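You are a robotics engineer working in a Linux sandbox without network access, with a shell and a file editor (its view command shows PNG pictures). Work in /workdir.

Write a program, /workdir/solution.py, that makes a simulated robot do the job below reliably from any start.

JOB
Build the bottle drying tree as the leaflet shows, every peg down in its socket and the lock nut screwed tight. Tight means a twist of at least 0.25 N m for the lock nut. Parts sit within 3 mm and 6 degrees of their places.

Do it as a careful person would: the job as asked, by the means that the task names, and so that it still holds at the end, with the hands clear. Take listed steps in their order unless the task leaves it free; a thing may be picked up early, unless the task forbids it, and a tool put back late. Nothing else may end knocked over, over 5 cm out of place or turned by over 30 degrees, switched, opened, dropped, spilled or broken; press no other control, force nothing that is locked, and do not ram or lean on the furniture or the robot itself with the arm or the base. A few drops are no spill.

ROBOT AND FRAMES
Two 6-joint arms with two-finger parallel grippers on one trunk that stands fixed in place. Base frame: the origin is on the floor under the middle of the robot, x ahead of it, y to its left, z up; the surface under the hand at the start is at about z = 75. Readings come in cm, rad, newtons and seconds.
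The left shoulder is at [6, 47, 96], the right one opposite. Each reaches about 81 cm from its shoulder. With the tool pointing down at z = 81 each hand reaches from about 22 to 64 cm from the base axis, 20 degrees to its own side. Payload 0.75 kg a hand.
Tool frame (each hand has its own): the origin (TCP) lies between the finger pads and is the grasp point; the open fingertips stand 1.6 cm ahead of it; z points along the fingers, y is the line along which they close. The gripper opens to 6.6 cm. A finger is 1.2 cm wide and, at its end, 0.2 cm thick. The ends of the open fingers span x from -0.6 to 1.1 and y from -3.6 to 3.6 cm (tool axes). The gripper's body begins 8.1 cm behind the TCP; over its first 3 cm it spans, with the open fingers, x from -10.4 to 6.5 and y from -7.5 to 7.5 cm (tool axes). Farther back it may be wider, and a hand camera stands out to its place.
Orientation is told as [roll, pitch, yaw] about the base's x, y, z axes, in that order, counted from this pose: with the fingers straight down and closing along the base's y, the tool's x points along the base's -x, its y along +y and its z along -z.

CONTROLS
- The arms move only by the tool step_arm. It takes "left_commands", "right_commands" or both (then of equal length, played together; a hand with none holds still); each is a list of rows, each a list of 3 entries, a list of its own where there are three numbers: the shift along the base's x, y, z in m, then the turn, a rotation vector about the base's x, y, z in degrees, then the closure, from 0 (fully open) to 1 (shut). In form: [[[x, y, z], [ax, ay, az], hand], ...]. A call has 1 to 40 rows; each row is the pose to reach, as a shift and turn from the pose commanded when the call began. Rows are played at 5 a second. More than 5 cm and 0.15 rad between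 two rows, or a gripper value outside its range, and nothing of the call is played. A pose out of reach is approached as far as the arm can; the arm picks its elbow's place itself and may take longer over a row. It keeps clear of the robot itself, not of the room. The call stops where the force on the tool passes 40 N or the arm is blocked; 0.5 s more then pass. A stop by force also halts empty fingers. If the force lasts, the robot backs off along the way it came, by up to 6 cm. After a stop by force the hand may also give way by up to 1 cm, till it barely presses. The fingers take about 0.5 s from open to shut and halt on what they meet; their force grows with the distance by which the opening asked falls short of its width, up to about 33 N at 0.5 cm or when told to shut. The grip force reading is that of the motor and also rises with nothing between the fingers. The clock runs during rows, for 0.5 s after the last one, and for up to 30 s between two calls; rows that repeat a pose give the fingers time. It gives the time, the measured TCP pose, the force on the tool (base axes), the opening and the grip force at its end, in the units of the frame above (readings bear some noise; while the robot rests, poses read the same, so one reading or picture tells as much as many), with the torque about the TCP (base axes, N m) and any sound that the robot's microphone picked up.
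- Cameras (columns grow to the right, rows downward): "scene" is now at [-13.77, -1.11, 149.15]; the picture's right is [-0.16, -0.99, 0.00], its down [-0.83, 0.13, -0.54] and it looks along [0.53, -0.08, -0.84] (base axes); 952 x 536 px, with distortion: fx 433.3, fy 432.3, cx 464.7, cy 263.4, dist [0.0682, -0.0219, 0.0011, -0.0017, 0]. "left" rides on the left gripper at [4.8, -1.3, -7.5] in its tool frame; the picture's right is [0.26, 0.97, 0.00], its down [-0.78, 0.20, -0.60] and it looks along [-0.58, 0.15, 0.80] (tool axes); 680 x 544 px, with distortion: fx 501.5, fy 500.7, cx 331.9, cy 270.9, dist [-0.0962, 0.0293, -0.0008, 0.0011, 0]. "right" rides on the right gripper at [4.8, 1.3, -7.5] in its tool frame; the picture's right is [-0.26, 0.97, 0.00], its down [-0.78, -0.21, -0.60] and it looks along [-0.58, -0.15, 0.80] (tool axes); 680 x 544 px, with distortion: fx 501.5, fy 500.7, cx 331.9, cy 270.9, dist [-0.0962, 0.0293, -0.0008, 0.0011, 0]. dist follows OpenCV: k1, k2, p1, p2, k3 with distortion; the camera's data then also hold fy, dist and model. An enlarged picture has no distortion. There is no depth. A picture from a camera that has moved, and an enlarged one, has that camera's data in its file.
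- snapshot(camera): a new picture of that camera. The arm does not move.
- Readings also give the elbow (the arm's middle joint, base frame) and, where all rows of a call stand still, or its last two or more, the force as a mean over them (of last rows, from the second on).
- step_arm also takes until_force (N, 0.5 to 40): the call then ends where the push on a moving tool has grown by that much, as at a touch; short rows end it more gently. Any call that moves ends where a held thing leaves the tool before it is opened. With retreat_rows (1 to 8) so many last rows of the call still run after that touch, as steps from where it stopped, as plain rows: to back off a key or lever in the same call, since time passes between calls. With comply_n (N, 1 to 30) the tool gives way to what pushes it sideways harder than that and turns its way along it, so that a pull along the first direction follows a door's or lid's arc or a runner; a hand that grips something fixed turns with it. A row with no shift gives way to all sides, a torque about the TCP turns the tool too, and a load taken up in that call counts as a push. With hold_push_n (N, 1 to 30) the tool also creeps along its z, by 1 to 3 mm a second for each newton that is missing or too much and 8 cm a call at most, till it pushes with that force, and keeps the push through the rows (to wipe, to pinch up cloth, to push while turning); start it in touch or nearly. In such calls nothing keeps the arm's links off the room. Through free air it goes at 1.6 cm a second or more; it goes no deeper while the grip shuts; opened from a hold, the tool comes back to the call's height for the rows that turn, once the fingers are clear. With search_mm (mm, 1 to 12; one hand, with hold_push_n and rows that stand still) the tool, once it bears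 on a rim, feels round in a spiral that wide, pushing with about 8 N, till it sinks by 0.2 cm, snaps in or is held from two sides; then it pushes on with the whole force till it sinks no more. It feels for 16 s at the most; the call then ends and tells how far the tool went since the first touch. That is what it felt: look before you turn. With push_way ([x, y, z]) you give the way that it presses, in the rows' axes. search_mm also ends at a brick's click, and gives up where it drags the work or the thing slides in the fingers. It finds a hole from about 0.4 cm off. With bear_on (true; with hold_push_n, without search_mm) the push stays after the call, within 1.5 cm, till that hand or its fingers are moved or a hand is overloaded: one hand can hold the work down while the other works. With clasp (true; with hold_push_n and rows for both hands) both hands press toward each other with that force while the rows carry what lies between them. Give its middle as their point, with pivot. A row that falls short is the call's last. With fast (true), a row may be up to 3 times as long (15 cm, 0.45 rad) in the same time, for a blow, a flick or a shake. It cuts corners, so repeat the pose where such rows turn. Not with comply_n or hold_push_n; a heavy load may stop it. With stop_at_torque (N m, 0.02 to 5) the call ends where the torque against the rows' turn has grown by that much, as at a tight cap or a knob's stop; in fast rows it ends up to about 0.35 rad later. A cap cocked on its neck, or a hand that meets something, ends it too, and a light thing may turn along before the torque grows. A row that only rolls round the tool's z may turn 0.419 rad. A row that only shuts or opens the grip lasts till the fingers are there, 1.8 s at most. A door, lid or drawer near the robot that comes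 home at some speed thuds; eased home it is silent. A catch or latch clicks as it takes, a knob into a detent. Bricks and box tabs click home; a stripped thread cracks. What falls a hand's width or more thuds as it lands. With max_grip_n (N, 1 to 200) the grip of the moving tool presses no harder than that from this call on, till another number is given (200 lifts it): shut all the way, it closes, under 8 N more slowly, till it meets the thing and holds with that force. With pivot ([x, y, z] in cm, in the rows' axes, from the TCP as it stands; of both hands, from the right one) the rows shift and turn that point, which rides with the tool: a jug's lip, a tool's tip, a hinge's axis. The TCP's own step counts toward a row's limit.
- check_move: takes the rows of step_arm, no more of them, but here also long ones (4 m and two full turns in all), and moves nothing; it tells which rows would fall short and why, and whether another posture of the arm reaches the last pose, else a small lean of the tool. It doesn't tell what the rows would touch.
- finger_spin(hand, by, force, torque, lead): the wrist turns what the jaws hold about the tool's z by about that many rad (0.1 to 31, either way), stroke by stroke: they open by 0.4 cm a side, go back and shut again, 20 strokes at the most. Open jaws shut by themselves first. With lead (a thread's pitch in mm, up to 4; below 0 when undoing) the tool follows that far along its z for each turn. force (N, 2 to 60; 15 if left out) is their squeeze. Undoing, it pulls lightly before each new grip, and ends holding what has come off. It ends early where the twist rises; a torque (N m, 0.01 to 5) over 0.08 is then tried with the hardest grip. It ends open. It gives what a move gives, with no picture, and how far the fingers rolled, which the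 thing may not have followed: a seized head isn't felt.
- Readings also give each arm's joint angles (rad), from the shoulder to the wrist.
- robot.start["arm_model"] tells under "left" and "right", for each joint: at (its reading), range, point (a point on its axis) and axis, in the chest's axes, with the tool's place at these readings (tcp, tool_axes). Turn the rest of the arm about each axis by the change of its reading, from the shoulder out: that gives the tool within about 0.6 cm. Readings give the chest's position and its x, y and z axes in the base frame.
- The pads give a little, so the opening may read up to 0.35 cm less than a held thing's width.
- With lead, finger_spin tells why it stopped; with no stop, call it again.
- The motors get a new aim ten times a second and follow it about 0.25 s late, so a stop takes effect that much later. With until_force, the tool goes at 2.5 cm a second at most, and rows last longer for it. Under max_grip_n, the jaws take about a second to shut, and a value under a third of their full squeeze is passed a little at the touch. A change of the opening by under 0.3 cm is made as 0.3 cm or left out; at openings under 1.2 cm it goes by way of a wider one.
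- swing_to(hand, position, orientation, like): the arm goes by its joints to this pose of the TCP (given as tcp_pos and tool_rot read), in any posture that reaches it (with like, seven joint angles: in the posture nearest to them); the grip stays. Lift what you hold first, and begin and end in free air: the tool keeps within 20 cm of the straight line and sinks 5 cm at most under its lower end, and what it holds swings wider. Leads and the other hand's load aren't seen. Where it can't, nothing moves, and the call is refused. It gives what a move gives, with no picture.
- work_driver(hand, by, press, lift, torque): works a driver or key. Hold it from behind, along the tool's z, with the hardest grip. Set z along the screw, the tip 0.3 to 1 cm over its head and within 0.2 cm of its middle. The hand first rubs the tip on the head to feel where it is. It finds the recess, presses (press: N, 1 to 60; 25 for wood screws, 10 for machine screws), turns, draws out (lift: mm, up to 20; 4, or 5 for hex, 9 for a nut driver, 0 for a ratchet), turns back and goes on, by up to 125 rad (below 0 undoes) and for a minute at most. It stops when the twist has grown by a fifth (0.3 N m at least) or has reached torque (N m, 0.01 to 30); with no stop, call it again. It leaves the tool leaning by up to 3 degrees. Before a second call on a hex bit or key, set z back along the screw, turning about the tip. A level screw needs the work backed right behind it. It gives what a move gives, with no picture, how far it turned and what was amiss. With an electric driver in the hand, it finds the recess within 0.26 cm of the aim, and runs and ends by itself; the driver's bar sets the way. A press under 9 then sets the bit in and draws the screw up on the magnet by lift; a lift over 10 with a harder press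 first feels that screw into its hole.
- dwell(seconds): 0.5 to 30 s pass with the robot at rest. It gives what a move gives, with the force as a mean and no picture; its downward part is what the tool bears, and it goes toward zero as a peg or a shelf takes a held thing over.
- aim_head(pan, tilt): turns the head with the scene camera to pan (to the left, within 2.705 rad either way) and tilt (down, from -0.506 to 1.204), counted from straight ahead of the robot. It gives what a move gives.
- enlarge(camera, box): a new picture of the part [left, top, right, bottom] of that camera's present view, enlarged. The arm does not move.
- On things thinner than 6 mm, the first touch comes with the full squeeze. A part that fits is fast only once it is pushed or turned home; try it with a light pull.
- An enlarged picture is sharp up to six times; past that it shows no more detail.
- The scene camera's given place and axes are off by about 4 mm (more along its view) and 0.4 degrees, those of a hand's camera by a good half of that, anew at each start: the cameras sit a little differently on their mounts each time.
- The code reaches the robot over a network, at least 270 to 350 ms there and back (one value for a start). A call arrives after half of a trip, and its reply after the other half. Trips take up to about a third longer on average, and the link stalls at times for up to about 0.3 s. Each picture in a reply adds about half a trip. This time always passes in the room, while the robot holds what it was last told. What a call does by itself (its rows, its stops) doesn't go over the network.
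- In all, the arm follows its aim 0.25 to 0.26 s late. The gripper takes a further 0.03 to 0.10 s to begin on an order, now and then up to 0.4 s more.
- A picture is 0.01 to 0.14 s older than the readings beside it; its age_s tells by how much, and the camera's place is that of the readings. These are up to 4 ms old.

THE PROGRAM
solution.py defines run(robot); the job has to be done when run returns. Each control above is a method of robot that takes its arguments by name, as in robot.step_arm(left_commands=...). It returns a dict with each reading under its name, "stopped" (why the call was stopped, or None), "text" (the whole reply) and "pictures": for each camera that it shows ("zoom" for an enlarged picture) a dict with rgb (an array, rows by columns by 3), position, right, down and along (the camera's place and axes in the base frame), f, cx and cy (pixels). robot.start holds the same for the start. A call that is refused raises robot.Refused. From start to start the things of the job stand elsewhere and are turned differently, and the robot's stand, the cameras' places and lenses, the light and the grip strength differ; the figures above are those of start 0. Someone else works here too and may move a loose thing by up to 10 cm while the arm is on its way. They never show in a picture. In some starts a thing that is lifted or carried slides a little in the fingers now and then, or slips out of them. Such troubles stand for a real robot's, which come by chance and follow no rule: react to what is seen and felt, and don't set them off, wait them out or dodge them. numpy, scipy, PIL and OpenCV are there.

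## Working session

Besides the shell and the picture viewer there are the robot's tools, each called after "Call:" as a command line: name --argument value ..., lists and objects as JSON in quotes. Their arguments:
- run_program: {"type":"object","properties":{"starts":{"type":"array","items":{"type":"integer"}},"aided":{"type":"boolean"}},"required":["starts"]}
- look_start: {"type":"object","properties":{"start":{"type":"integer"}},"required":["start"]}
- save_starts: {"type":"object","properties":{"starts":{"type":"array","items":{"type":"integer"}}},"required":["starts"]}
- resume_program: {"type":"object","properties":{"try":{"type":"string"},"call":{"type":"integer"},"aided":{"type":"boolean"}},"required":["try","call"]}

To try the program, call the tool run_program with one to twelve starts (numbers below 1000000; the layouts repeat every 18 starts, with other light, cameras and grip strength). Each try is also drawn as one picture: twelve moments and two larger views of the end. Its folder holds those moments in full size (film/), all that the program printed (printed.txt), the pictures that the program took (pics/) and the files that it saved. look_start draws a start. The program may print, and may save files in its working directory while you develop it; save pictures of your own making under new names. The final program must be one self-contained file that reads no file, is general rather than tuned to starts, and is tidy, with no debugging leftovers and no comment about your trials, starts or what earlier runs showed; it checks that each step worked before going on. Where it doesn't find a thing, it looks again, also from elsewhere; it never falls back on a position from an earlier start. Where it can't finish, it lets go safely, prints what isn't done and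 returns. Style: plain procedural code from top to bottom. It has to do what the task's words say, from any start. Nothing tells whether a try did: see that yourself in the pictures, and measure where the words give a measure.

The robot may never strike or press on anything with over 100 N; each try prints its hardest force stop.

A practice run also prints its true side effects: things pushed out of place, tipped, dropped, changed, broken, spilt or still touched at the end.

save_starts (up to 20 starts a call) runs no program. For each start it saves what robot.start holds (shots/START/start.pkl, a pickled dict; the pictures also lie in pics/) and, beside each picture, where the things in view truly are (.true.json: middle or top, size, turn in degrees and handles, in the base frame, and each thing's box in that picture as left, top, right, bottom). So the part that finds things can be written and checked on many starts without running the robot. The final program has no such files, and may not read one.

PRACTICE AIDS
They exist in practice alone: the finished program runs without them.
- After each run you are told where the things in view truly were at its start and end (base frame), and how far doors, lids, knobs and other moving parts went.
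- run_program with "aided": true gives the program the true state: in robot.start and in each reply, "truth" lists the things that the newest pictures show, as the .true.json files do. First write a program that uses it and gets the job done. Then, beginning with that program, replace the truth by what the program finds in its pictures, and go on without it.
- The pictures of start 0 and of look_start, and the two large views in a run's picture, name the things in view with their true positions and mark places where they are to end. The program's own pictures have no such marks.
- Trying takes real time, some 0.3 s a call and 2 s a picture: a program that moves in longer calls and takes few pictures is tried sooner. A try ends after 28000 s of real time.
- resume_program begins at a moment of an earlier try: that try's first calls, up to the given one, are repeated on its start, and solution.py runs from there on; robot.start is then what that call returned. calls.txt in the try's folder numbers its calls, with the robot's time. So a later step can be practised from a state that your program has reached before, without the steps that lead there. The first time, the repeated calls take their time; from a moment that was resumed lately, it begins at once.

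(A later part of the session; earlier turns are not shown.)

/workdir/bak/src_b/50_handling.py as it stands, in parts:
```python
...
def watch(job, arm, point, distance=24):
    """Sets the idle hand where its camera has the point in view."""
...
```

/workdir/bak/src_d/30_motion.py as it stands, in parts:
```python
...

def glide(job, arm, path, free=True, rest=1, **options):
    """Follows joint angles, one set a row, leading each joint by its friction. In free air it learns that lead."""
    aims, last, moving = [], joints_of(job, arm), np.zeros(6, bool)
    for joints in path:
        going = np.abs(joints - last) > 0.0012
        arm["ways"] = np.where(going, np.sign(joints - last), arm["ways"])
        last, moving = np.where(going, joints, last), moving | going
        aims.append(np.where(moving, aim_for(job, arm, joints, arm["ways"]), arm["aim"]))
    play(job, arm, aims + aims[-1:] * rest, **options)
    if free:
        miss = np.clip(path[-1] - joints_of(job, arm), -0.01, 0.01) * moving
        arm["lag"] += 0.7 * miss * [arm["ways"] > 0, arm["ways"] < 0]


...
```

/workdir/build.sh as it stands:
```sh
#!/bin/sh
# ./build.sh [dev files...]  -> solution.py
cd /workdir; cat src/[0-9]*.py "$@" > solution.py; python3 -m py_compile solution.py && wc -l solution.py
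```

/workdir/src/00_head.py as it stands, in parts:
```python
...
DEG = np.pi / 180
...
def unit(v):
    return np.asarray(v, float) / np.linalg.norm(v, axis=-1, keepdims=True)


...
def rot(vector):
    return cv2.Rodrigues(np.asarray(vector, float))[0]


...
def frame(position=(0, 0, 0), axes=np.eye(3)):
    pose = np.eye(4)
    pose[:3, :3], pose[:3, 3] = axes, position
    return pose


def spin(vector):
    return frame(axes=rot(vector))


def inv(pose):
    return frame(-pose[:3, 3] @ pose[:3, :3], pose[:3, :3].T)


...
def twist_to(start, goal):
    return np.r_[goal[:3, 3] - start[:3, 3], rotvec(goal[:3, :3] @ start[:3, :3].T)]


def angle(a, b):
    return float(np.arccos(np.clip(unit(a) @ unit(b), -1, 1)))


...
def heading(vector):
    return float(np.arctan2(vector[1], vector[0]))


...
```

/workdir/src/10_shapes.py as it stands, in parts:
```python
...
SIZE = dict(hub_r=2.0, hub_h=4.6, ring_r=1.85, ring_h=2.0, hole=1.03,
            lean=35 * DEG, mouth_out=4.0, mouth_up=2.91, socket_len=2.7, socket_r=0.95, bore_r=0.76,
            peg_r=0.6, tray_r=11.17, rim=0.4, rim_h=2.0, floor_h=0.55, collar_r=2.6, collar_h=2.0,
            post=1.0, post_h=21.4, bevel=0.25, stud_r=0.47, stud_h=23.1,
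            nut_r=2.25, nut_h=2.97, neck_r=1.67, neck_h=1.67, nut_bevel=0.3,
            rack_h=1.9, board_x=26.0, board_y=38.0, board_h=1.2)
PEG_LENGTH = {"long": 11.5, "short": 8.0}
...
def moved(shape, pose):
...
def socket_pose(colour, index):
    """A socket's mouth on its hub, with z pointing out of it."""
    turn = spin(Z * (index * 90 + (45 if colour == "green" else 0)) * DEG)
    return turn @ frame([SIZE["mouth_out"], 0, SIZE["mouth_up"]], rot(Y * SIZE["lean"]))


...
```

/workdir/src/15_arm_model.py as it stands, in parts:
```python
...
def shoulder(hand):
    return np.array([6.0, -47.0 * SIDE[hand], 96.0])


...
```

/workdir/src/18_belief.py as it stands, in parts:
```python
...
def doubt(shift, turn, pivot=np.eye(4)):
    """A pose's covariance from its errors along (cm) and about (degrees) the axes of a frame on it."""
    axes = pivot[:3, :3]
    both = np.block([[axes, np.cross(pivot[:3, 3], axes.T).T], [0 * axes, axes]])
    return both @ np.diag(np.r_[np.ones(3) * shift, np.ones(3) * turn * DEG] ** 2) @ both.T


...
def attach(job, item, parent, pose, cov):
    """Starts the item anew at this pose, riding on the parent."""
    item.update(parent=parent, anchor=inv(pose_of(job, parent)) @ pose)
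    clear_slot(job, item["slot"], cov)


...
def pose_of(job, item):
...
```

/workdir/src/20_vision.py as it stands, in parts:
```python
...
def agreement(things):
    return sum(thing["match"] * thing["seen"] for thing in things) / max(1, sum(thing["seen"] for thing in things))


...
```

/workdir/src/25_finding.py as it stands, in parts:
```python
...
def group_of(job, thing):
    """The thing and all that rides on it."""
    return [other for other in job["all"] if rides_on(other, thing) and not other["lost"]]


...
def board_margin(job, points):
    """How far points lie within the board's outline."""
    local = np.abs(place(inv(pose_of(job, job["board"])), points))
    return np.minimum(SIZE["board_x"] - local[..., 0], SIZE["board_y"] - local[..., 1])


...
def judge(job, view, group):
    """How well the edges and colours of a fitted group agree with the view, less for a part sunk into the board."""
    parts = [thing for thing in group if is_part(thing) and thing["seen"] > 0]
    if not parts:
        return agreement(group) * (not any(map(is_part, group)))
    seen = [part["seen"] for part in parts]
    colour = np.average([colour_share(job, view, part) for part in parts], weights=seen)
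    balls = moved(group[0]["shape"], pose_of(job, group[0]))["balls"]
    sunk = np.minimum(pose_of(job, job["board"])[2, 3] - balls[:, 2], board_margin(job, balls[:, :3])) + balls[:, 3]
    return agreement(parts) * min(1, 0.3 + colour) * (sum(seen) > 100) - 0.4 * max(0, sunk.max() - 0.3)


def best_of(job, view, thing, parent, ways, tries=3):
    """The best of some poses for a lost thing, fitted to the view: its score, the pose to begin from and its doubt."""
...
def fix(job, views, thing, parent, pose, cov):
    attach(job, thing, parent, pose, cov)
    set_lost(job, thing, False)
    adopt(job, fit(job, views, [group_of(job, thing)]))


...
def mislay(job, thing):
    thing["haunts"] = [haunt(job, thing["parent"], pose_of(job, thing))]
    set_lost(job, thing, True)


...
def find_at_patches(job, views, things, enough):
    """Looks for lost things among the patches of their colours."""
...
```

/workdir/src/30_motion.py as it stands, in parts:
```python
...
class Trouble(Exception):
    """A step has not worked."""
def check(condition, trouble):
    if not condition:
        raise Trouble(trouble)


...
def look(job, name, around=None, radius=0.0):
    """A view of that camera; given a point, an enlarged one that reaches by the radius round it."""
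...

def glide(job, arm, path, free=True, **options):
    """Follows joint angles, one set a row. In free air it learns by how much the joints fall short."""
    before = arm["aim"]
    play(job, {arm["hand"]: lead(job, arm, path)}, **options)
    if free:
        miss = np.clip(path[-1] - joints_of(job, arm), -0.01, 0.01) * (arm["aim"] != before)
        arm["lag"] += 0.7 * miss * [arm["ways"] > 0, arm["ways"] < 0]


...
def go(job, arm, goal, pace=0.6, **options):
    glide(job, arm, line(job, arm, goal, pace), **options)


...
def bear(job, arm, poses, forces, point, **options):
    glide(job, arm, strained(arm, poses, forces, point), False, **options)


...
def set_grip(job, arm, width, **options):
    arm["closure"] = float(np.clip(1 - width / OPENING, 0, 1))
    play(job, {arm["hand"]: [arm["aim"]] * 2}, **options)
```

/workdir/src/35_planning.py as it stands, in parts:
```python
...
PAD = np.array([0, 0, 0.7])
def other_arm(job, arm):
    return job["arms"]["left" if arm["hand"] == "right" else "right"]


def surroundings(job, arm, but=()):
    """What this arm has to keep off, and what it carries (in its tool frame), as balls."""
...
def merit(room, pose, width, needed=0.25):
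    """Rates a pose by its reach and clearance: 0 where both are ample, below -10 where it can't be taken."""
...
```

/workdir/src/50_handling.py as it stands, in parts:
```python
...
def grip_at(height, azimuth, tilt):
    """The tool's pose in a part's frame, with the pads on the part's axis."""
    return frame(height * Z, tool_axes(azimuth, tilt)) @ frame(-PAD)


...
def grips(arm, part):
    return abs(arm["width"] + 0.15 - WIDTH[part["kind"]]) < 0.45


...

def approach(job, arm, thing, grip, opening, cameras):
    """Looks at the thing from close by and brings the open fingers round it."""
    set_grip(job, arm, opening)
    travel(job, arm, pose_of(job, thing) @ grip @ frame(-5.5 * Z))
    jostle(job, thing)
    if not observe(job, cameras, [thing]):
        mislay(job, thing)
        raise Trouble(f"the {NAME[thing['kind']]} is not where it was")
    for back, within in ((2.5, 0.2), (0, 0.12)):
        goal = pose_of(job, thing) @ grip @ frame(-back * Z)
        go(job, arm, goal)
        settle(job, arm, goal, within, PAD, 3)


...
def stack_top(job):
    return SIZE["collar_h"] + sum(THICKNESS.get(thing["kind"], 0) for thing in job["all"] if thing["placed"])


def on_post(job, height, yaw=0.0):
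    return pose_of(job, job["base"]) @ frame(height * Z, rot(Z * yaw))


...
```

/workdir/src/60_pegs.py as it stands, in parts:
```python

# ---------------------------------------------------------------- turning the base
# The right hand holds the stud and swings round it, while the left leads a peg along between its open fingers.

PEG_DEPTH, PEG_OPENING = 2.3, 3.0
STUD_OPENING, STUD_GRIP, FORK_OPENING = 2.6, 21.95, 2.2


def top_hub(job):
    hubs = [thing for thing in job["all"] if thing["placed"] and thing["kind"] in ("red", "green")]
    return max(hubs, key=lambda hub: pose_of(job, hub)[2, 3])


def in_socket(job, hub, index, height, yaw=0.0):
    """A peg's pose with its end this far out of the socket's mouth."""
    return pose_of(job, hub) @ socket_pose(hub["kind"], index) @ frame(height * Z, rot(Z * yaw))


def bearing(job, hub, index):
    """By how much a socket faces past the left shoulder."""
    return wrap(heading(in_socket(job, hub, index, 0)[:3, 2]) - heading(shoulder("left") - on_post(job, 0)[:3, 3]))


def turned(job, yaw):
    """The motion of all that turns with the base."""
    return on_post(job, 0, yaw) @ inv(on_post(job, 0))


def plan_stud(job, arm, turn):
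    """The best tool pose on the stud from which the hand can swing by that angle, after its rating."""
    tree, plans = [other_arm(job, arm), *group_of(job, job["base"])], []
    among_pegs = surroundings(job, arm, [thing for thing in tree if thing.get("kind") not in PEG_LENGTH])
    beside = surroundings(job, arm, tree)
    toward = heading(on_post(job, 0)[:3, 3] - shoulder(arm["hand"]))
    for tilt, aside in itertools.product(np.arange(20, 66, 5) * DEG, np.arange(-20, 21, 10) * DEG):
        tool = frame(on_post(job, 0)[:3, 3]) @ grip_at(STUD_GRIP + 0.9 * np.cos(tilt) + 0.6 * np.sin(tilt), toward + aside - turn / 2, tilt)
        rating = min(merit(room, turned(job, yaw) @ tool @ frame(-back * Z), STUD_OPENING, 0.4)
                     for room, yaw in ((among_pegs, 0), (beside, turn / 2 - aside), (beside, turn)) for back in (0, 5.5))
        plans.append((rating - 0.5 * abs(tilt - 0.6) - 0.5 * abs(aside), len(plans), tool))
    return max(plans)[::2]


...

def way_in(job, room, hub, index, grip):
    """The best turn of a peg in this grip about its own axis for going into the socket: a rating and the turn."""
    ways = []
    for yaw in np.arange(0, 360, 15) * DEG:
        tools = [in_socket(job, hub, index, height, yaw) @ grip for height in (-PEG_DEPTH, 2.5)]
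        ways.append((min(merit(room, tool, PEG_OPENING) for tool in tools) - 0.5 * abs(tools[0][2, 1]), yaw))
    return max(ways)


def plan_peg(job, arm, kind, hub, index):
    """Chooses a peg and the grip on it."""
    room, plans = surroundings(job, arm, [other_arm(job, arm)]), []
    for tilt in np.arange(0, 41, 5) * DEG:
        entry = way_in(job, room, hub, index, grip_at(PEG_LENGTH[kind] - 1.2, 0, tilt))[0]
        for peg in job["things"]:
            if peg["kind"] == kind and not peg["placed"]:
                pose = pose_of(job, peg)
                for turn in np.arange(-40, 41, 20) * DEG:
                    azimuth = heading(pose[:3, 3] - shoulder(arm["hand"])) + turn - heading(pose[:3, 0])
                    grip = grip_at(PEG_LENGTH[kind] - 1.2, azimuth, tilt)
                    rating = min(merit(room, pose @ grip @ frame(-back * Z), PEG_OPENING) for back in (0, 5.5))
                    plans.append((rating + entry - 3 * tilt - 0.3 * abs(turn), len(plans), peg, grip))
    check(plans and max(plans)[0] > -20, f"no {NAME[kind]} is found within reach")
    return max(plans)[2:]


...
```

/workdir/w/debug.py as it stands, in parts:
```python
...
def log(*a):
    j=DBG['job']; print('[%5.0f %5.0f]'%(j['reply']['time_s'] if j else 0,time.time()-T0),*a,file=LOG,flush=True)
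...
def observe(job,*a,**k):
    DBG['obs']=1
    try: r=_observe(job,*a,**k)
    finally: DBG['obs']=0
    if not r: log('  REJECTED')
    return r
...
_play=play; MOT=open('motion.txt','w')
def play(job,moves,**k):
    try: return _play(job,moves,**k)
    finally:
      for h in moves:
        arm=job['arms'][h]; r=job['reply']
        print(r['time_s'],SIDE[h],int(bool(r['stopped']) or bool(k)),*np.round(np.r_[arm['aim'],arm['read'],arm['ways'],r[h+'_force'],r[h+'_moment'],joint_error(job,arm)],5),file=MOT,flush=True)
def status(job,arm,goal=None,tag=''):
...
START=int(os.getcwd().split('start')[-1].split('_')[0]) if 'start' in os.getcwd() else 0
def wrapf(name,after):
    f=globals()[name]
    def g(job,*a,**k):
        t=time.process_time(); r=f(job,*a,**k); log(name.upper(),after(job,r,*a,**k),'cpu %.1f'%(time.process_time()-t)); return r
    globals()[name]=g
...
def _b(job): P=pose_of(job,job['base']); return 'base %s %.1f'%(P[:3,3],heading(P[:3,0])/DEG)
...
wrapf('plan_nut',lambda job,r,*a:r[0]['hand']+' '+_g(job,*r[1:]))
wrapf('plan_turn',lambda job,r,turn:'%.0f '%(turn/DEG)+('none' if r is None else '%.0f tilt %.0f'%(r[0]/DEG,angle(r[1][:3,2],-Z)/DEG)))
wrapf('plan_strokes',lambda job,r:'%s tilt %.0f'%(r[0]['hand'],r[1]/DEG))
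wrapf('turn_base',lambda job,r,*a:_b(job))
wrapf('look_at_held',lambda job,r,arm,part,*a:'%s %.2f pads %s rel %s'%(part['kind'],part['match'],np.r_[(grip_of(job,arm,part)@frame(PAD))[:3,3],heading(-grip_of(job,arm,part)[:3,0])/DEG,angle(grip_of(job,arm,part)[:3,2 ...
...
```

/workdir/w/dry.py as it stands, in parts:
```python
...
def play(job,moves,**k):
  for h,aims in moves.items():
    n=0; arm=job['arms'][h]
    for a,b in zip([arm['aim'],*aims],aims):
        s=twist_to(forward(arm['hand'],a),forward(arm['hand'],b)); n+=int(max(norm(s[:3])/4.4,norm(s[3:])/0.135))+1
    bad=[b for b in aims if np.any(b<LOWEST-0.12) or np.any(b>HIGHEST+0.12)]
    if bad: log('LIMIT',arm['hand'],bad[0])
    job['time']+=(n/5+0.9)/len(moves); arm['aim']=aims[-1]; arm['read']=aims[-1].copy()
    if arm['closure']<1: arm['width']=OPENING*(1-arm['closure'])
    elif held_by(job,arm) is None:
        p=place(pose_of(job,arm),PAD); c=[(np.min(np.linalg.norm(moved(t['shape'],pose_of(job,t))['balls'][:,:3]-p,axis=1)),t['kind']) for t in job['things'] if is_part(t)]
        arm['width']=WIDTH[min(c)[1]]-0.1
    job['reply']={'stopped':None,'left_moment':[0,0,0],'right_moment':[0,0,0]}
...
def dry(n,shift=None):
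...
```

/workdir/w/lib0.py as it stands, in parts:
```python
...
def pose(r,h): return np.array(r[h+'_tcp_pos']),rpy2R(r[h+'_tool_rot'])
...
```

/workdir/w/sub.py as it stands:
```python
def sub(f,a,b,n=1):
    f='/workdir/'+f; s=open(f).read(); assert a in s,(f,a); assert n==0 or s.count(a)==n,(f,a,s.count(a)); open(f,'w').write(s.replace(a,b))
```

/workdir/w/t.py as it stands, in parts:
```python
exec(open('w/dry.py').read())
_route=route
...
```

```bash
cd /workdir && grep -E "TRIAL|REPLY|TROUBLE" runs/024_start*/log.txt | cut -c9-200; grep -A1 -B1 BEAR runs/024_start2/log.txt | grep -v "^--" | cut -c1-220 | head -12
```

```text
_start1/log.txt:[  110   241] TRIAL o 1.0 5 6 4 asked 60 got 17.8 moved [ 0.22 -0.71]
_start1/log.txt:[  143   330] TRIAL l 1.2 5 6 4 asked -60 got -57.3 moved [-0.15  0.22]
_start1/log.txt:[  175   408] TRIAL o 1.0 5 0 6 asked 60 got 17.5 moved [ 0.56 -2.87]
_start1/log.txt:[  216   510] TRIAL o 0.5 8 6 4 asked -60 got -23.5 moved [-1.17  0.51]
_start1/log.txt:[  248   589] TRIAL o 1.0 5 6 0 asked 60 got 35.7 moved [-0.57 -0.04]
_start1/log.txt:[  280   681] TRIAL l 1.2 5 0 6 asked -60 got -30.3 moved [-2.2   0.89]
_start1/log.txt:[  314   777] TRIAL o 1.0 5 3 5 asked 60 got 8.0 moved [ 1.13 -1.69]
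_start1/log.txt:[  356   898] TRIAL l 0.6 8 6 4 asked -60 got -49.4 moved [-0.2   0.29]
_start2/log.txt:[  106   227] TRIAL o 1.0 5 6 4 asked 60 got 10.6 moved [-0.01  0.75]
_start2/log.txt:[  139   306] TRIAL l 1.2 5 6 4 asked -60 got -55.1 moved [-0.22  0.27]
_start2/log.txt:[  171   392] TRIAL o 1.0 5 0 6 asked 60 got 9.1 moved [-0.7   0.16]
_start2/log.txt:[  212   489] TRIAL o 0.5 8 6 4 asked -60 got -45.3 moved [-0.21  0.29]
_start2/log.txt:[  246   562] TRIAL o 1.0 5 6 0 asked 60 got 31.3 moved [ 0.55 -0.54]
_start2/log.txt:[  278   645] TRIAL l 1.2 5 0 6 asked -60 got -32.8 moved [-0.29  0.46]
_start2/log.txt:[  312   735] TRIAL o 1.0 5 3 5 asked 60 got 65.4 moved [ 0.04 -2.95]
_start2/log.txt:[  355   853] TRIAL l 0.6 8 6 4 asked -60 got -27.9 moved [-0.31 -0.18]
_start3/log.txt:[  108   231] TRIAL o 1.0 5 6 4 asked 60 got 14.2 moved [0.92 1.35]
_start3/log.txt:[  141   316] TRIAL l 1.2 5 6 4 asked -60 got -39.8 moved [ 0.49 -0.31]
_start3/log.txt:[  173   395] TRIAL o 1.0 5 0 6 asked 60 got 6.5 moved [ 0.67 -2.01]
_start3/log.txt:[  213   489] TRIAL o 0.5 8 6 4 asked -60 got -29.3 moved [-0.66 -0.34]
_start3/log.txt:[  249   566] TRIAL o 1.0 5 6 0 asked 60 got 32.4 moved [ 0.21 -1.53]
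_start3/log.txt:[  284   660] TRIAL l 1.2 5 0 6 asked -60 got -33.6 moved [-0.09 -0.12]
_start3/log.txt:[  318   751] TRIAL o 1.0 5 3 5 asked 60 got 5.6 moved [0.28 1.32]
_start3/log.txt:[  361   866] TRIAL l 0.6 8 6 4 asked -60 got -46.3 moved [-0.37 -0.41]
_start9/log.txt:[  105   227] TRIAL o 1.0 5 6 4 asked 60 got 29.0 moved [ 0.65 -0.98]
_start9/log.txt:[  139   307] TRIAL l 1.2 5 6 4 asked -60 got -48.2 moved [-0.38 -0.12]
_start9/log.txt:[  172   394] TRIAL trouble the base is not seen after its turn
_start9/log.txt:[  243   532] TRIAL o 0.5 8 6 4 asked -60 got -29.4 moved [-1.08 -0.01]
_start9/log.txt:[  275   611] TRIAL o 1.0 5 6 0 asked 60 got 35.3 moved [-0.3   0.45]
_start9/log.txt:[  309   705] TRIAL l 1.2 5 0 6 asked -60 got -39.5 moved [-0.32  0.26]
_start9/log.txt:[  348   795] TRIAL o 1.0 5 3 5 asked 60 got 12.8 moved [ 0.85 -2.77]
_start9/log.txt:[  393   922] TRIAL l 0.6 8 6 4 asked -60 got -48.0 moved [-0.33  0.09]
[   87   163] set_grip right tcp [56.96 -5.25 99.79]  F [-6.5, -3.9, 2.8] M [-0.3, 0.07, -0.29] w 0.88 lead [ -3  -7 -11  -6  -2   3] -+-+--
[  102   208] BEAR miss [-0.09  0.25  0.31  0.4  -0.49 -0.17] M [0.12, 0.14, 0.15] w 0.88 cpu 0.1
[  103   213] set_grip right tcp [ 57.28  -5.78 100.06]  F [19.7, 13.1, 0.3] M [0.05, -0.03, -0.07] w 2.58 lead [ -2 -48  -3   4  -1   1] --++--
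[  120   245] set_grip right tcp [57.37 -4.86 99.76]  F [-3.0, -2.3, 2.3] M [-0.26, 0.3, 0.13] w 0.88 lead [  1  -9 -11   3   1  -4] ++---+
[  134   290] BEAR miss [-0.22  0.37 -0.01 -0.03 -0.12  0.18] M [0.17, -0.08, 0.11] w 0.88 cpu 0.1
[  136   295] set_grip right tcp [56.85 -4.17 99.75]  F [-1.0, -1.6, -1.1] M [-0.12, -0.02, -0.02] w 2.58 lead [-10  -8   4   2  -2  -5] -+++--
[  153   327] set_grip right tcp [56.79 -4.24 99.8 ]  F [-11.3, -11.6, 0.1] M [-0.12, -0.01, -0.01] w 0.88 lead [ -1  -7 -11  -9  -1   5] -+-+--
[  167   374] BEAR miss [-0.46  0.32  0.06 -0.12  0.14  1.05] M [-0.08, -0.02, 0.11] w 0.88 cpu 0.1
[  168   377] set_grip right tcp [56.95 -4.64 99.73]  F [23.5, 14.3, 1.0] M [-0.2, 0.22, 0.15] w 2.58 lead [ -2 -52  -4  -2  -3   1] --++--
[  185   412] set_grip right tcp [56.41 -4.56 99.76]  F [-14.7, -9.5, 0.0] M [-0.05, 0.09, -0.05] w 0.88 lead [  2  -8 -12   2  -8   1] ++---+
[  207   470] BEAR miss [-0.23  0.41 -0.01  0.03 -0.08  0.57] M [-0.23, 0.4, -0.28] w 0.88 cpu 0.1
[  209   478] set_grip right tcp [55.77 -3.8  99.75]  F [4.0, 5.3, 1.5] M [-0.17, 0.07, -0.11] w 2.58 lead [-4 -9  7  3 -5  3] ++++-+
```

View /workdir/runs/024_start1/film.png

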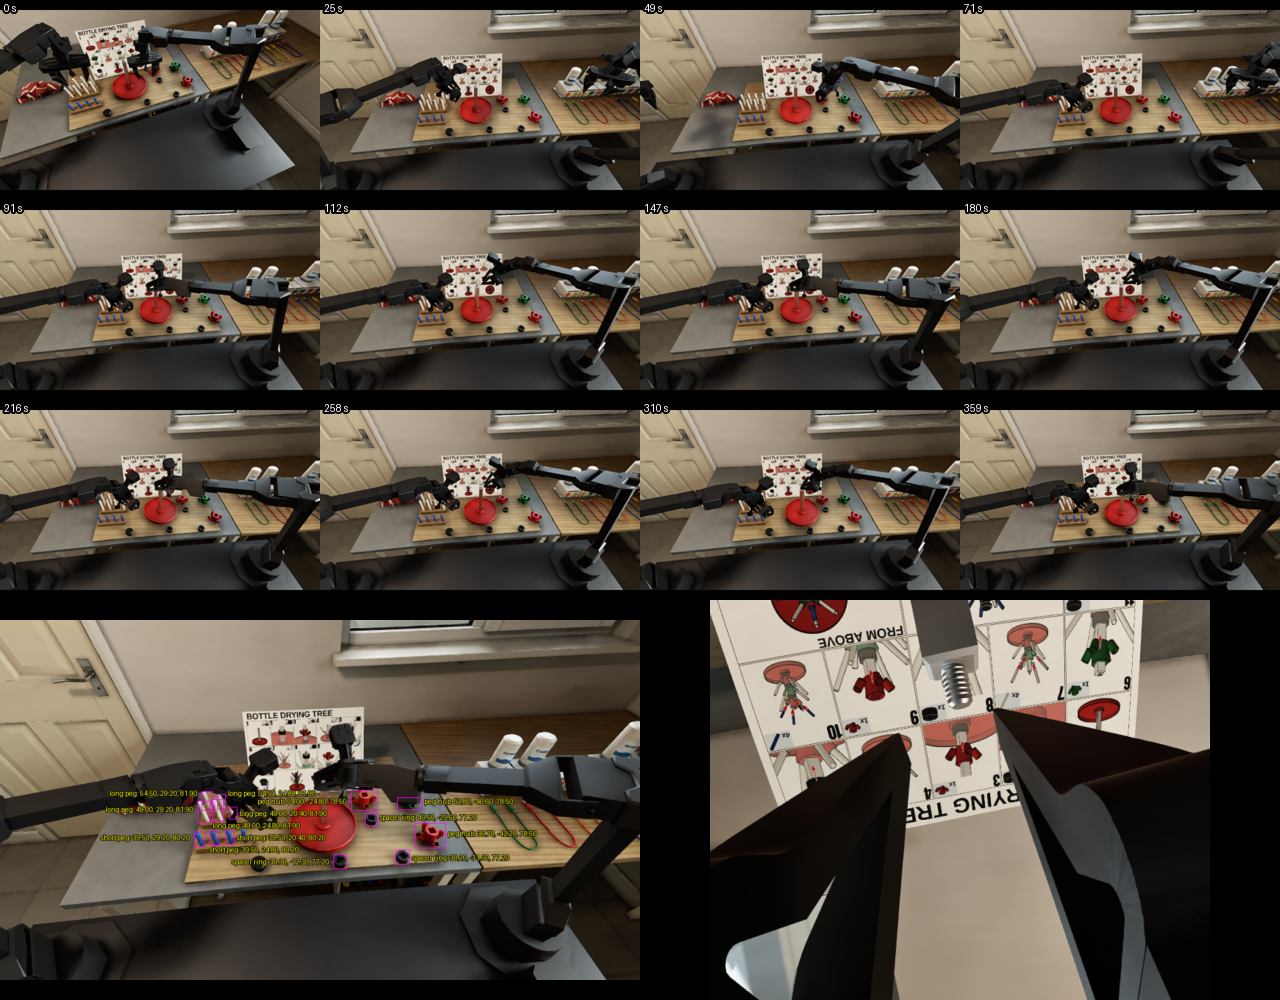

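```bash
cd /workdir
cp src/60_pegs.py bak/60_crank.py; cp src/30_motion.py bak/30_two_arms.py; cp bak/src_d/30_motion.py src/30_motion.py
python3 - <<'E'
import sys; sys.path.insert(0,'w')
from sub import sub
sub('src/30_motion.py','def glide(job, arm, path, free=True, rest=1, **options):','def glide(job, arm, path, free=True, **options):')
sub('src/30_motion.py','aims + aims[-1:] * rest,','aims + aims[-1:],')
sub('w/debug.py','''def play(job,moves,**k):
    try: return _play(job,moves,**k)
    finally:
      for h in moves:
        arm=job['arms'][h]; r=job['reply']
''','''def play(job,arm,aims,**k):
    try: return _play(job,arm,aims,**k)
    finally:
        h=arm['hand']; r=job['reply']
''')
sub('w/dry.py','''def play(job,moves,**k):
  for h,aims in moves.items():
    n=0; arm=job['arms'][h]
''','''def play(job,arm,aims,**k):
    n=0
''')
sub('w/dry.py','(n/5+0.9)/len(moves)','n/5+0.9')
sub('w/dry.py',"-p,axis=1)),t['kind'])","-p,axis=1))+3*(t['kind']=='base' and job['nut']['placed']),t['kind'])")
s=open('w/dry.py').read()
a=s.index("wrapf('plan_turn'"); b=s.index("wrapf('plan_strokes'")
s=s[:a]+'''wrapf('plan_turn',lambda job,r,arm,turn:'none' if r is None else '[T%.0f/%.0f s%.0f a%.0f]'%(r[0]/DEG,turn/DEG,angle(r[1][:3,2],-Z)/DEG,heading(r[1][:3,2])/DEG))
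wrapf('present_socket',lambda job,r,hub:'@%.0f'%(bearing(job,hub,r)/DEG))
DBG={'sway':(1,8,6,4)}
_swr=swing_round
def swing_round(job,arm,turn):
    _swr(job,arm,turn); attach(job,job['base'],job['board'],on_post(job,0,turn*float(os.environ.get('EFF',0.85))),doubt(.1,.1))
def find_turn(job,start,turn): pass
'''+s[b:]
open('w/dry.py','w').write(s)

f='src/60_pegs.py'
s=open(f).read()
a=s.index('# ---------------------------------------------------------------- turning the base'); b=s.index('def way_in(job')
s=s[:a]+'''# ---------------------------------------------------------------- turning the base
# The base is too heavy for the grip on its stud to turn it at rest, but turns easily while it is swayed.

STUD_OPENING, STUD_GRIP = 2.6, 21.95


def top_hub(job):
    hubs = [thing for thing in job["all"] if thing["placed"] and thing["kind"] in ("red", "green")]
    return max(hubs, key=lambda hub: pose_of(job, hub)[2, 3])


def turned(job, yaw):
    """The motion of all that turns with the base."""
    return on_post(job, 0, yaw) @ inv(on_post(job, 0))


def plan_turn(job, arm, turn):
    """As much of the turn as the hand can make at a go, and its pose on the stud; None if that is little."""
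    tree, plans = [other_arm(job, arm), *group_of(job, job["base"])], []
    among_pegs = surroundings(job, arm, [thing for thing in tree if thing.get("kind") not in PEG_LENGTH])
    beside, foot = surroundings(job, arm, tree), on_post(job, 0)[:3, 3]
    for part in np.sign(turn) * np.arange(min(abs(turn), 110 * DEG), 14 * DEG, -10 * DEG):
        for tilt, aside in itertools.product(np.arange(25, 61, 5) * DEG, np.arange(-20, 21, 10) * DEG):
            azimuth = heading(foot - shoulder(arm["hand"])) + aside - part / 2
            tool = frame(foot) @ grip_at(STUD_GRIP + 0.9 * np.cos(tilt) + 0.6 * np.sin(tilt), azimuth, tilt)
            stages = [(among_pegs, 0), (among_pegs, part / 3), (beside, part / 2 - aside), (beside, part)]
            rating = min(merit(room, turned(job, yaw) @ tool @ frame(-back * Z), STUD_OPENING, 0.4)
                         for room, yaw in stages for back in (0, 5.5))
            plans.append((rating - 0.5 * abs(tilt - 0.8) - 0.5 * abs(aside), len(plans), part, tool))
        if max(plans)[0] > -1.2:
            return max(plans)[2:]
    return max(plans)[2:] if plans and max(plans)[0] > -10 else None


def swing_round(job, arm, turn):
    """Swings the hand round the stud, bearing some of the base's weight and swaying it from side to side."""
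    A, N, LIFT, PUSH = DBG['sway']
    phases = np.arange(10 * round(abs(turn) * N / (60 * DEG)) + 11) * np.pi / 5
    swell = np.clip(np.minimum(phases, phases[-1] - phases) / np.pi, 0, 1)
    shares = np.cumsum(np.cos(phases - 0.3) ** 2 * (swell > 0.9))
    side, tool = unit(np.cross(Z, on_post(job, 0)[:3, 3] - shoulder(arm["hand"]))), pose_of(job, arm)
    poses = [frame(sway * side) @ turned(job, yaw) @ tool for sway, yaw in zip(A * swell * np.sin(phases), turn * shares / shares[-1])]
    bear(job, arm, poses, swell[:, None] * (np.outer(PUSH * np.sign(np.cos(phases)), side) + LIFT * Z), PAD)


def find_turn(job, start, turn):
    """Looks by how much of the angle the base has turned from its pose at the start."""
    base, view = job["base"], look(job, "left")
    yaws = np.linspace(0, turn, int(abs(turn) / (7 * DEG)) + 2)
    ways = [(start @ spin(Z * yaw), doubt([0.5, 0.5, 0.02], [0.1, 0.1, 3])) for yaw in yaws]
    fix(job, [view], base, job["board"], *best_of(job, view, base, job["board"], ways)[1:])
    check(observe(job, ["right", "scene"], [base, top_hub(job)], on_post(job, 10)[:3, 3], 16), "the base is not seen after its turn")


def turn_base(job, arm, turn, tool):
    base = job["base"]
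    watch(job, other_arm(job, arm), on_post(job, stack_top(job) - 2)[:3, 3], 36)
    approach(job, arm, base, inv(on_post(job, 0)) @ tool, STUD_OPENING, ["right", "left"])
    start = on_post(job, 0)
    try:
        set_grip(job, arm, 0)
        check(grips(arm, base), "the fingers have missed the stud")
        swing_round(job, arm, turn)
    finally:
        set_grip(job, arm, STUD_OPENING)
        go(job, arm, pose_of(job, arm) @ frame(-5.5 * Z), free=False)
    find_turn(job, start, turn)


# ---------------------------------------------------------------- pegs

PEG_DEPTH, PEG_OPENING = 2.3, 3.0


def in_socket(job, hub, index, height, yaw=0.0):
    """A peg's pose with its end this far out of the socket's mouth."""
    return pose_of(job, hub) @ socket_pose(hub["kind"], index) @ frame(height * Z, rot(Z * yaw))


def bearing(job, hub, index):
    """By how much a socket faces past the left shoulder, anticlockwise."""
    ahead = heading(in_socket(job, hub, index, 0)[:3, 2]) - heading(shoulder("left") - on_post(job, 0)[:3, 3])
    return (ahead + 25 * DEG) % (2 * np.pi) - 25 * DEG


def present_socket(job, hub):
    """Turns the base clockwise till a free socket faces the left arm; gives that socket."""
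    arm, filled = job["arms"]["right"], [peg["socket"] for peg in job["all"] if peg["parent"] is hub and peg["placed"]]
    for _ in range(8):
        ahead, index = min((bearing(job, hub, index), index) for index in range(4) if index not in filled)
        plan = plan_turn(job, arm, -1.1 * ahead) if ahead > 25 * DEG else None
        if plan is None:
            return index
        turn_base(job, arm, *plan)
    raise Trouble("the base does not turn")


'''+s[b:]
s=s.replace("for tilt in np.arange(0, 41, 5) * DEG:","for tilt in np.arange(0, 31, 5) * DEG:")
open(f,'w').write(s)

sub('src/50_handling.py','''    if not observe(job, cameras, [thing]):
        mislay(job, thing)
        raise''','''    if not observe(job, cameras, [thing]):
        seek(job, arm, thing)
        raise''')
sub('src/50_handling.py','''def approach(job''','''def seek(job, arm, thing):
    """Gives up the belief in a thing's place; a single part on the board is looked for with the hand's camera."""
    single = thing["parent"] is job["board"] and thing is not job["base"]
    if single:
        watch(job, arm, pose_of(job, thing)[:3, 3], 28, 0)
    mislay(job, thing)
    if single:
        find_at_patches(job, [look(job, arm["hand"])], [thing], 0.6)


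def approach(job''')
sub('src/25_finding.py','''    """How well the edges and colours of a fitted group agree with the view, less for a part sunk into the board."""''','''    """How well the edges and colours of a fitted group agree with the view, less for a part in the board or afloat."""''')
sub('src/25_finding.py','''    balls = moved(group[0]["shape"], pose_of(job, group[0]))["balls"]
    sunk = np.minimum(pose_of(job, job["board"])[2, 3] - balls[:, 2], board_margin(job, balls[:, :3])) + balls[:, 3]
    return agreement(parts) * min(1, 0.3 + colour) * (sum(seen) > 100) - 0.4 * max(0, sunk.max() - 0.3)''','''    pose, top = pose_of(job, group[0]), pose_of(job, job["board"])[2, 3]
    balls = moved(group[0]["shape"], pose)["balls"]
    sunk = np.max(np.minimum(top - balls[:, 2], board_margin(job, balls[:, :3])) + balls[:, 3])
    afloat = min(-board_margin(job, pose[:3, 3]), np.min(balls[:, 2] - balls[:, 3]) - top + SIZE["board_h"])
    return agreement(parts) * min(1, 0.3 + colour) * (sum(seen) > 100) - 0.4 * max(0, sunk - 0.3, afloat - 0.3)''')
sub('w/debug.py',"wrapf('plan_turn',lambda job,r,turn:","wrapf('plan_turn',lambda job,r,arm,turn:")
sub('w/debug.py',"wrapf('turn_base',lambda job,r,*a:_b(job))","""_tb=turn_base; DBG['turns']=START
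def turn_base(job,arm,turn,tool):
    DBG['turns']+=1; DBG['sway']=[(1.2,5,6,4),(1.0,8,6,4),(0.8,8,7.5,3),(1.4,7,6,4)][DBG['turns']%4]; a=on_post(job,0)
    _tb(job,arm,turn,tool); d=twist_to(a,on_post(job,0)); log('TURNED',DBG['sway'],'level %.0f'%stack_top(job),'tilt %.0f'%(angle(tool[:3,2],-Z)/DEG),'asked %.0f got %.0f eff %.2f'%(turn/DEG,d[5]/DEG,d[5]/turn),'moved',d[:2],_b(job))""")
E
export OMP_NUM_THREADS=1; (python3 w/dry.py 0 2 9 > w/d1.txt 2>&1 &) ; python3 w/dry.py 1 3 8; sleep 8; cat w/d1.txt
```

```text
1 sim 1960 pics 203 strokes 19 cpu 14 | ring a-30 t55 >a73 fall3.6 show14 red a-45 t40 >a38 fall4.8 [T-50/-50 s35 a69] @3 p0 [T-102/-102 s35 a95] @6 p0 [T-106/-106 s35 a97] @6 p0 [T-106/-106 s35 a97] @7 p0 ring a-50 t40 >a14 fall1.3 show15 green a-45 t35 >a44 fall0.2 [T-57/-57 s35 a72] @3 p0 (ask) [T-103/-103 s35 a95] @6 p0 (ask) [T-106/-106 s35 a97] @6 p0 (ask) [T-106/-106 s35 a97] @7 p5 (ask) ring a102 t40 >a69 fall0.2 show15 red a-42 t35 >a44 fall0.1 [T-57/-57 s35 a72] @3 p0 (ask) [T-103/-103 s35 a95] @6 p0 (ask) [T-106/-106 s35 a97] @6 p0 (ask) [T-106/-106 s30 a97] @7 p0 (ask) right nut a90 t35 right t40
3 sim 1955 pics 203 strokes 19 cpu 15 | ring a98 t55 >a10 fall3.6 show14 red a-45 t30 >a45 fall6.4 [T-62/-62 s30 a69] @4 p0 [T-103/-103 s30 a89] @6 p0 [T-106/-106 s30 a91] @6 p0 [T-106/-106 s30 a91] @6 p0 ring a-9 t40 >a10 fall1.3 show15 green a75 t30 >a40 fall0.2 [T-56/-56 s30 a66] @3 p5 (ask) [T-103/-103 s30 a89] @6 p5 (ask) [T-106/-106 s30 a91] @6 p10 (ask) [T-106/-106 s30 a91] @6 p15 (ask) ring a-61 t25 >a35 fall0.8 show19 red a-67 t35 >a40 fall0.1 [T-56/-56 s30 a66] @3 p5 (ask) [T-103/-103 s35 a89] @6 p5 (ask) [T-106/-106 s35 a91] @6 p5 (ask) [T-106/-106 s25 a91] @6 p5 (ask) right nut a105 t40 right t40
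8 sim 1953 pics 211 strokes 23 cpu 14 | ring a85 t55 >a79 fall3.6 show14 red a-42 t40 >a44 fall4.8 [T-52/-52 s40 a67] @3 p0 [T-102/-102 s45 a92] @6 p0 [T-106/-106 s45 a94] @6 p0 [T-106/-106 s45 a94] @6 p0 ring a-21 t40 >a18 fall1.3 show15 green a28 t35 >a48 fall0.2 [T-56/-56 s40 a70] @3 p5 (ask) [T-103/-103 s45 a93] @6 p5 (ask) [T-106/-106 s45 a94] @6 p10 (ask) [T-106/-106 s45 a94] @6 p15 (ask) ring a-38 t35 >a33 fall0.2 show19 red a51 t35 >a48 fall0.1 [T-56/-56 s40 a70] @3 p0 (ask) [T-103/-103 s45 a93] @6 p0 (ask) [T-106/-106 s45 a94] @6 p0 (ask) [T-106/-106 s50 a84] @6 p0 (ask) right nut a45 t45 right t40
0 sim 2015 pics 205 strokes 20 cpu 15 | ring a-75 t55 >a10 fall3.6 show14 red a-107 t35 >a45 fall6.4 [T-59/-59 s35 a71] @4 p0 [T-103/-103 s35 a93] @6 p0 [T-106/-106 s35 a94] @6 p0 [T-106/-106 s35 a94] @6 p0 ring a47 t40 >a13 fall1.3 show15 green a62 t35 >a43 fall0.2 [T-56/-56 s35 a70] @3 p0 (ask) [T-103/-103 s35 a93] @6 p0 (ask) [T-106/-106 s35 a94] @6 p5 (ask) [T-106/-106 s35 a94] @6 p10 (ask) ring a-103 t25 >a38 fall0.8 show19 red a119 t35 >a43 fall0.1 [T-56/-56 s35 a70] @3 p0 (ask) [T-103/-103 s35 a93] @6 p0 (ask) [T-106/-106 s35 a94] @6 p0 (ask) [T-106/-106 s25 a94] @6 p0 (ask) right nut a1 t30 right t40
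2 sim 1953 pics 225 strokes 31 cpu 14 | ring a76 t55 >a68 fall3.6 show14 red a93 t40 >a43 fall4.8 [T-49/-49 s45 a63] @3 p0 [T-102/-102 s50 a90] @6 p0 [T-96/-106 s50 a87] @15 p5 (ask) [T-100/-115 s50 a89] @20 p10 (ask) ring a-31 t40 >a34 fall1.3 show15 green a85 t45 >a64 fall0.2 [T-71/-71 s45 a75] @4 p10 (ask) [T-94/-104 s50 a86] @15 p15 (ask) [T-100/-115 s50 a89] @20 p20 (ask) [T-100/-121 s50 a89] @25 p25 (ask) ring a86 t40 >a14 fall1.5 show14 red a39 t45 >a69 fall0.1 @-20 p5 [T-77/-77 s45 a77] @5 p5 (ask) [T-94/-104 s50 a86] @15 p5 (ask) [T-100/-115 s50 a89] @20 p5 (ask) right nut a90 t55 right t45
9 sim 1952 pics 211 strokes 23 cpu 16 | ring a95 t60 >a70 fall0.1 show14 red a120 t40 >a45 fall4.8 [T-53/-53 s40 a75] @3 p0 [T-102/-102 s45 a100] @6 p0 [T-106/-106 s45 a101] @6 p0 (ask) [T-106/-106 s45 a102] @6 p0 ring a108 t40 >a28 fall1.3 show15 green a96 t35 >a48 fall0.2 [T-56/-56 s40 a77] @3 p0 (ask) [T-103/-103 s45 a100] @6 p0 (ask) [T-106/-106 s45 a101] @6 p0 (ask) [T-106/-106 s45 a102] @6 p0 (ask) ring a125 t40 >a33 fall0.2 show15 red a45 t30 >a48 fall0.1 [T-56/-56 s40 a77] @3 p0 (ask) [T-103/-103 s45 a100] @6 p0 (ask) [T-106/-106 s45 a101] @6 p0 (ask) [T-96/-106 s45 a87] @15 p0 (ask) left nut a-135 t50 left t45
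```

```bash
cd /workdir && ./build.sh w/debug.py
```

```text
1984 solution.py
```

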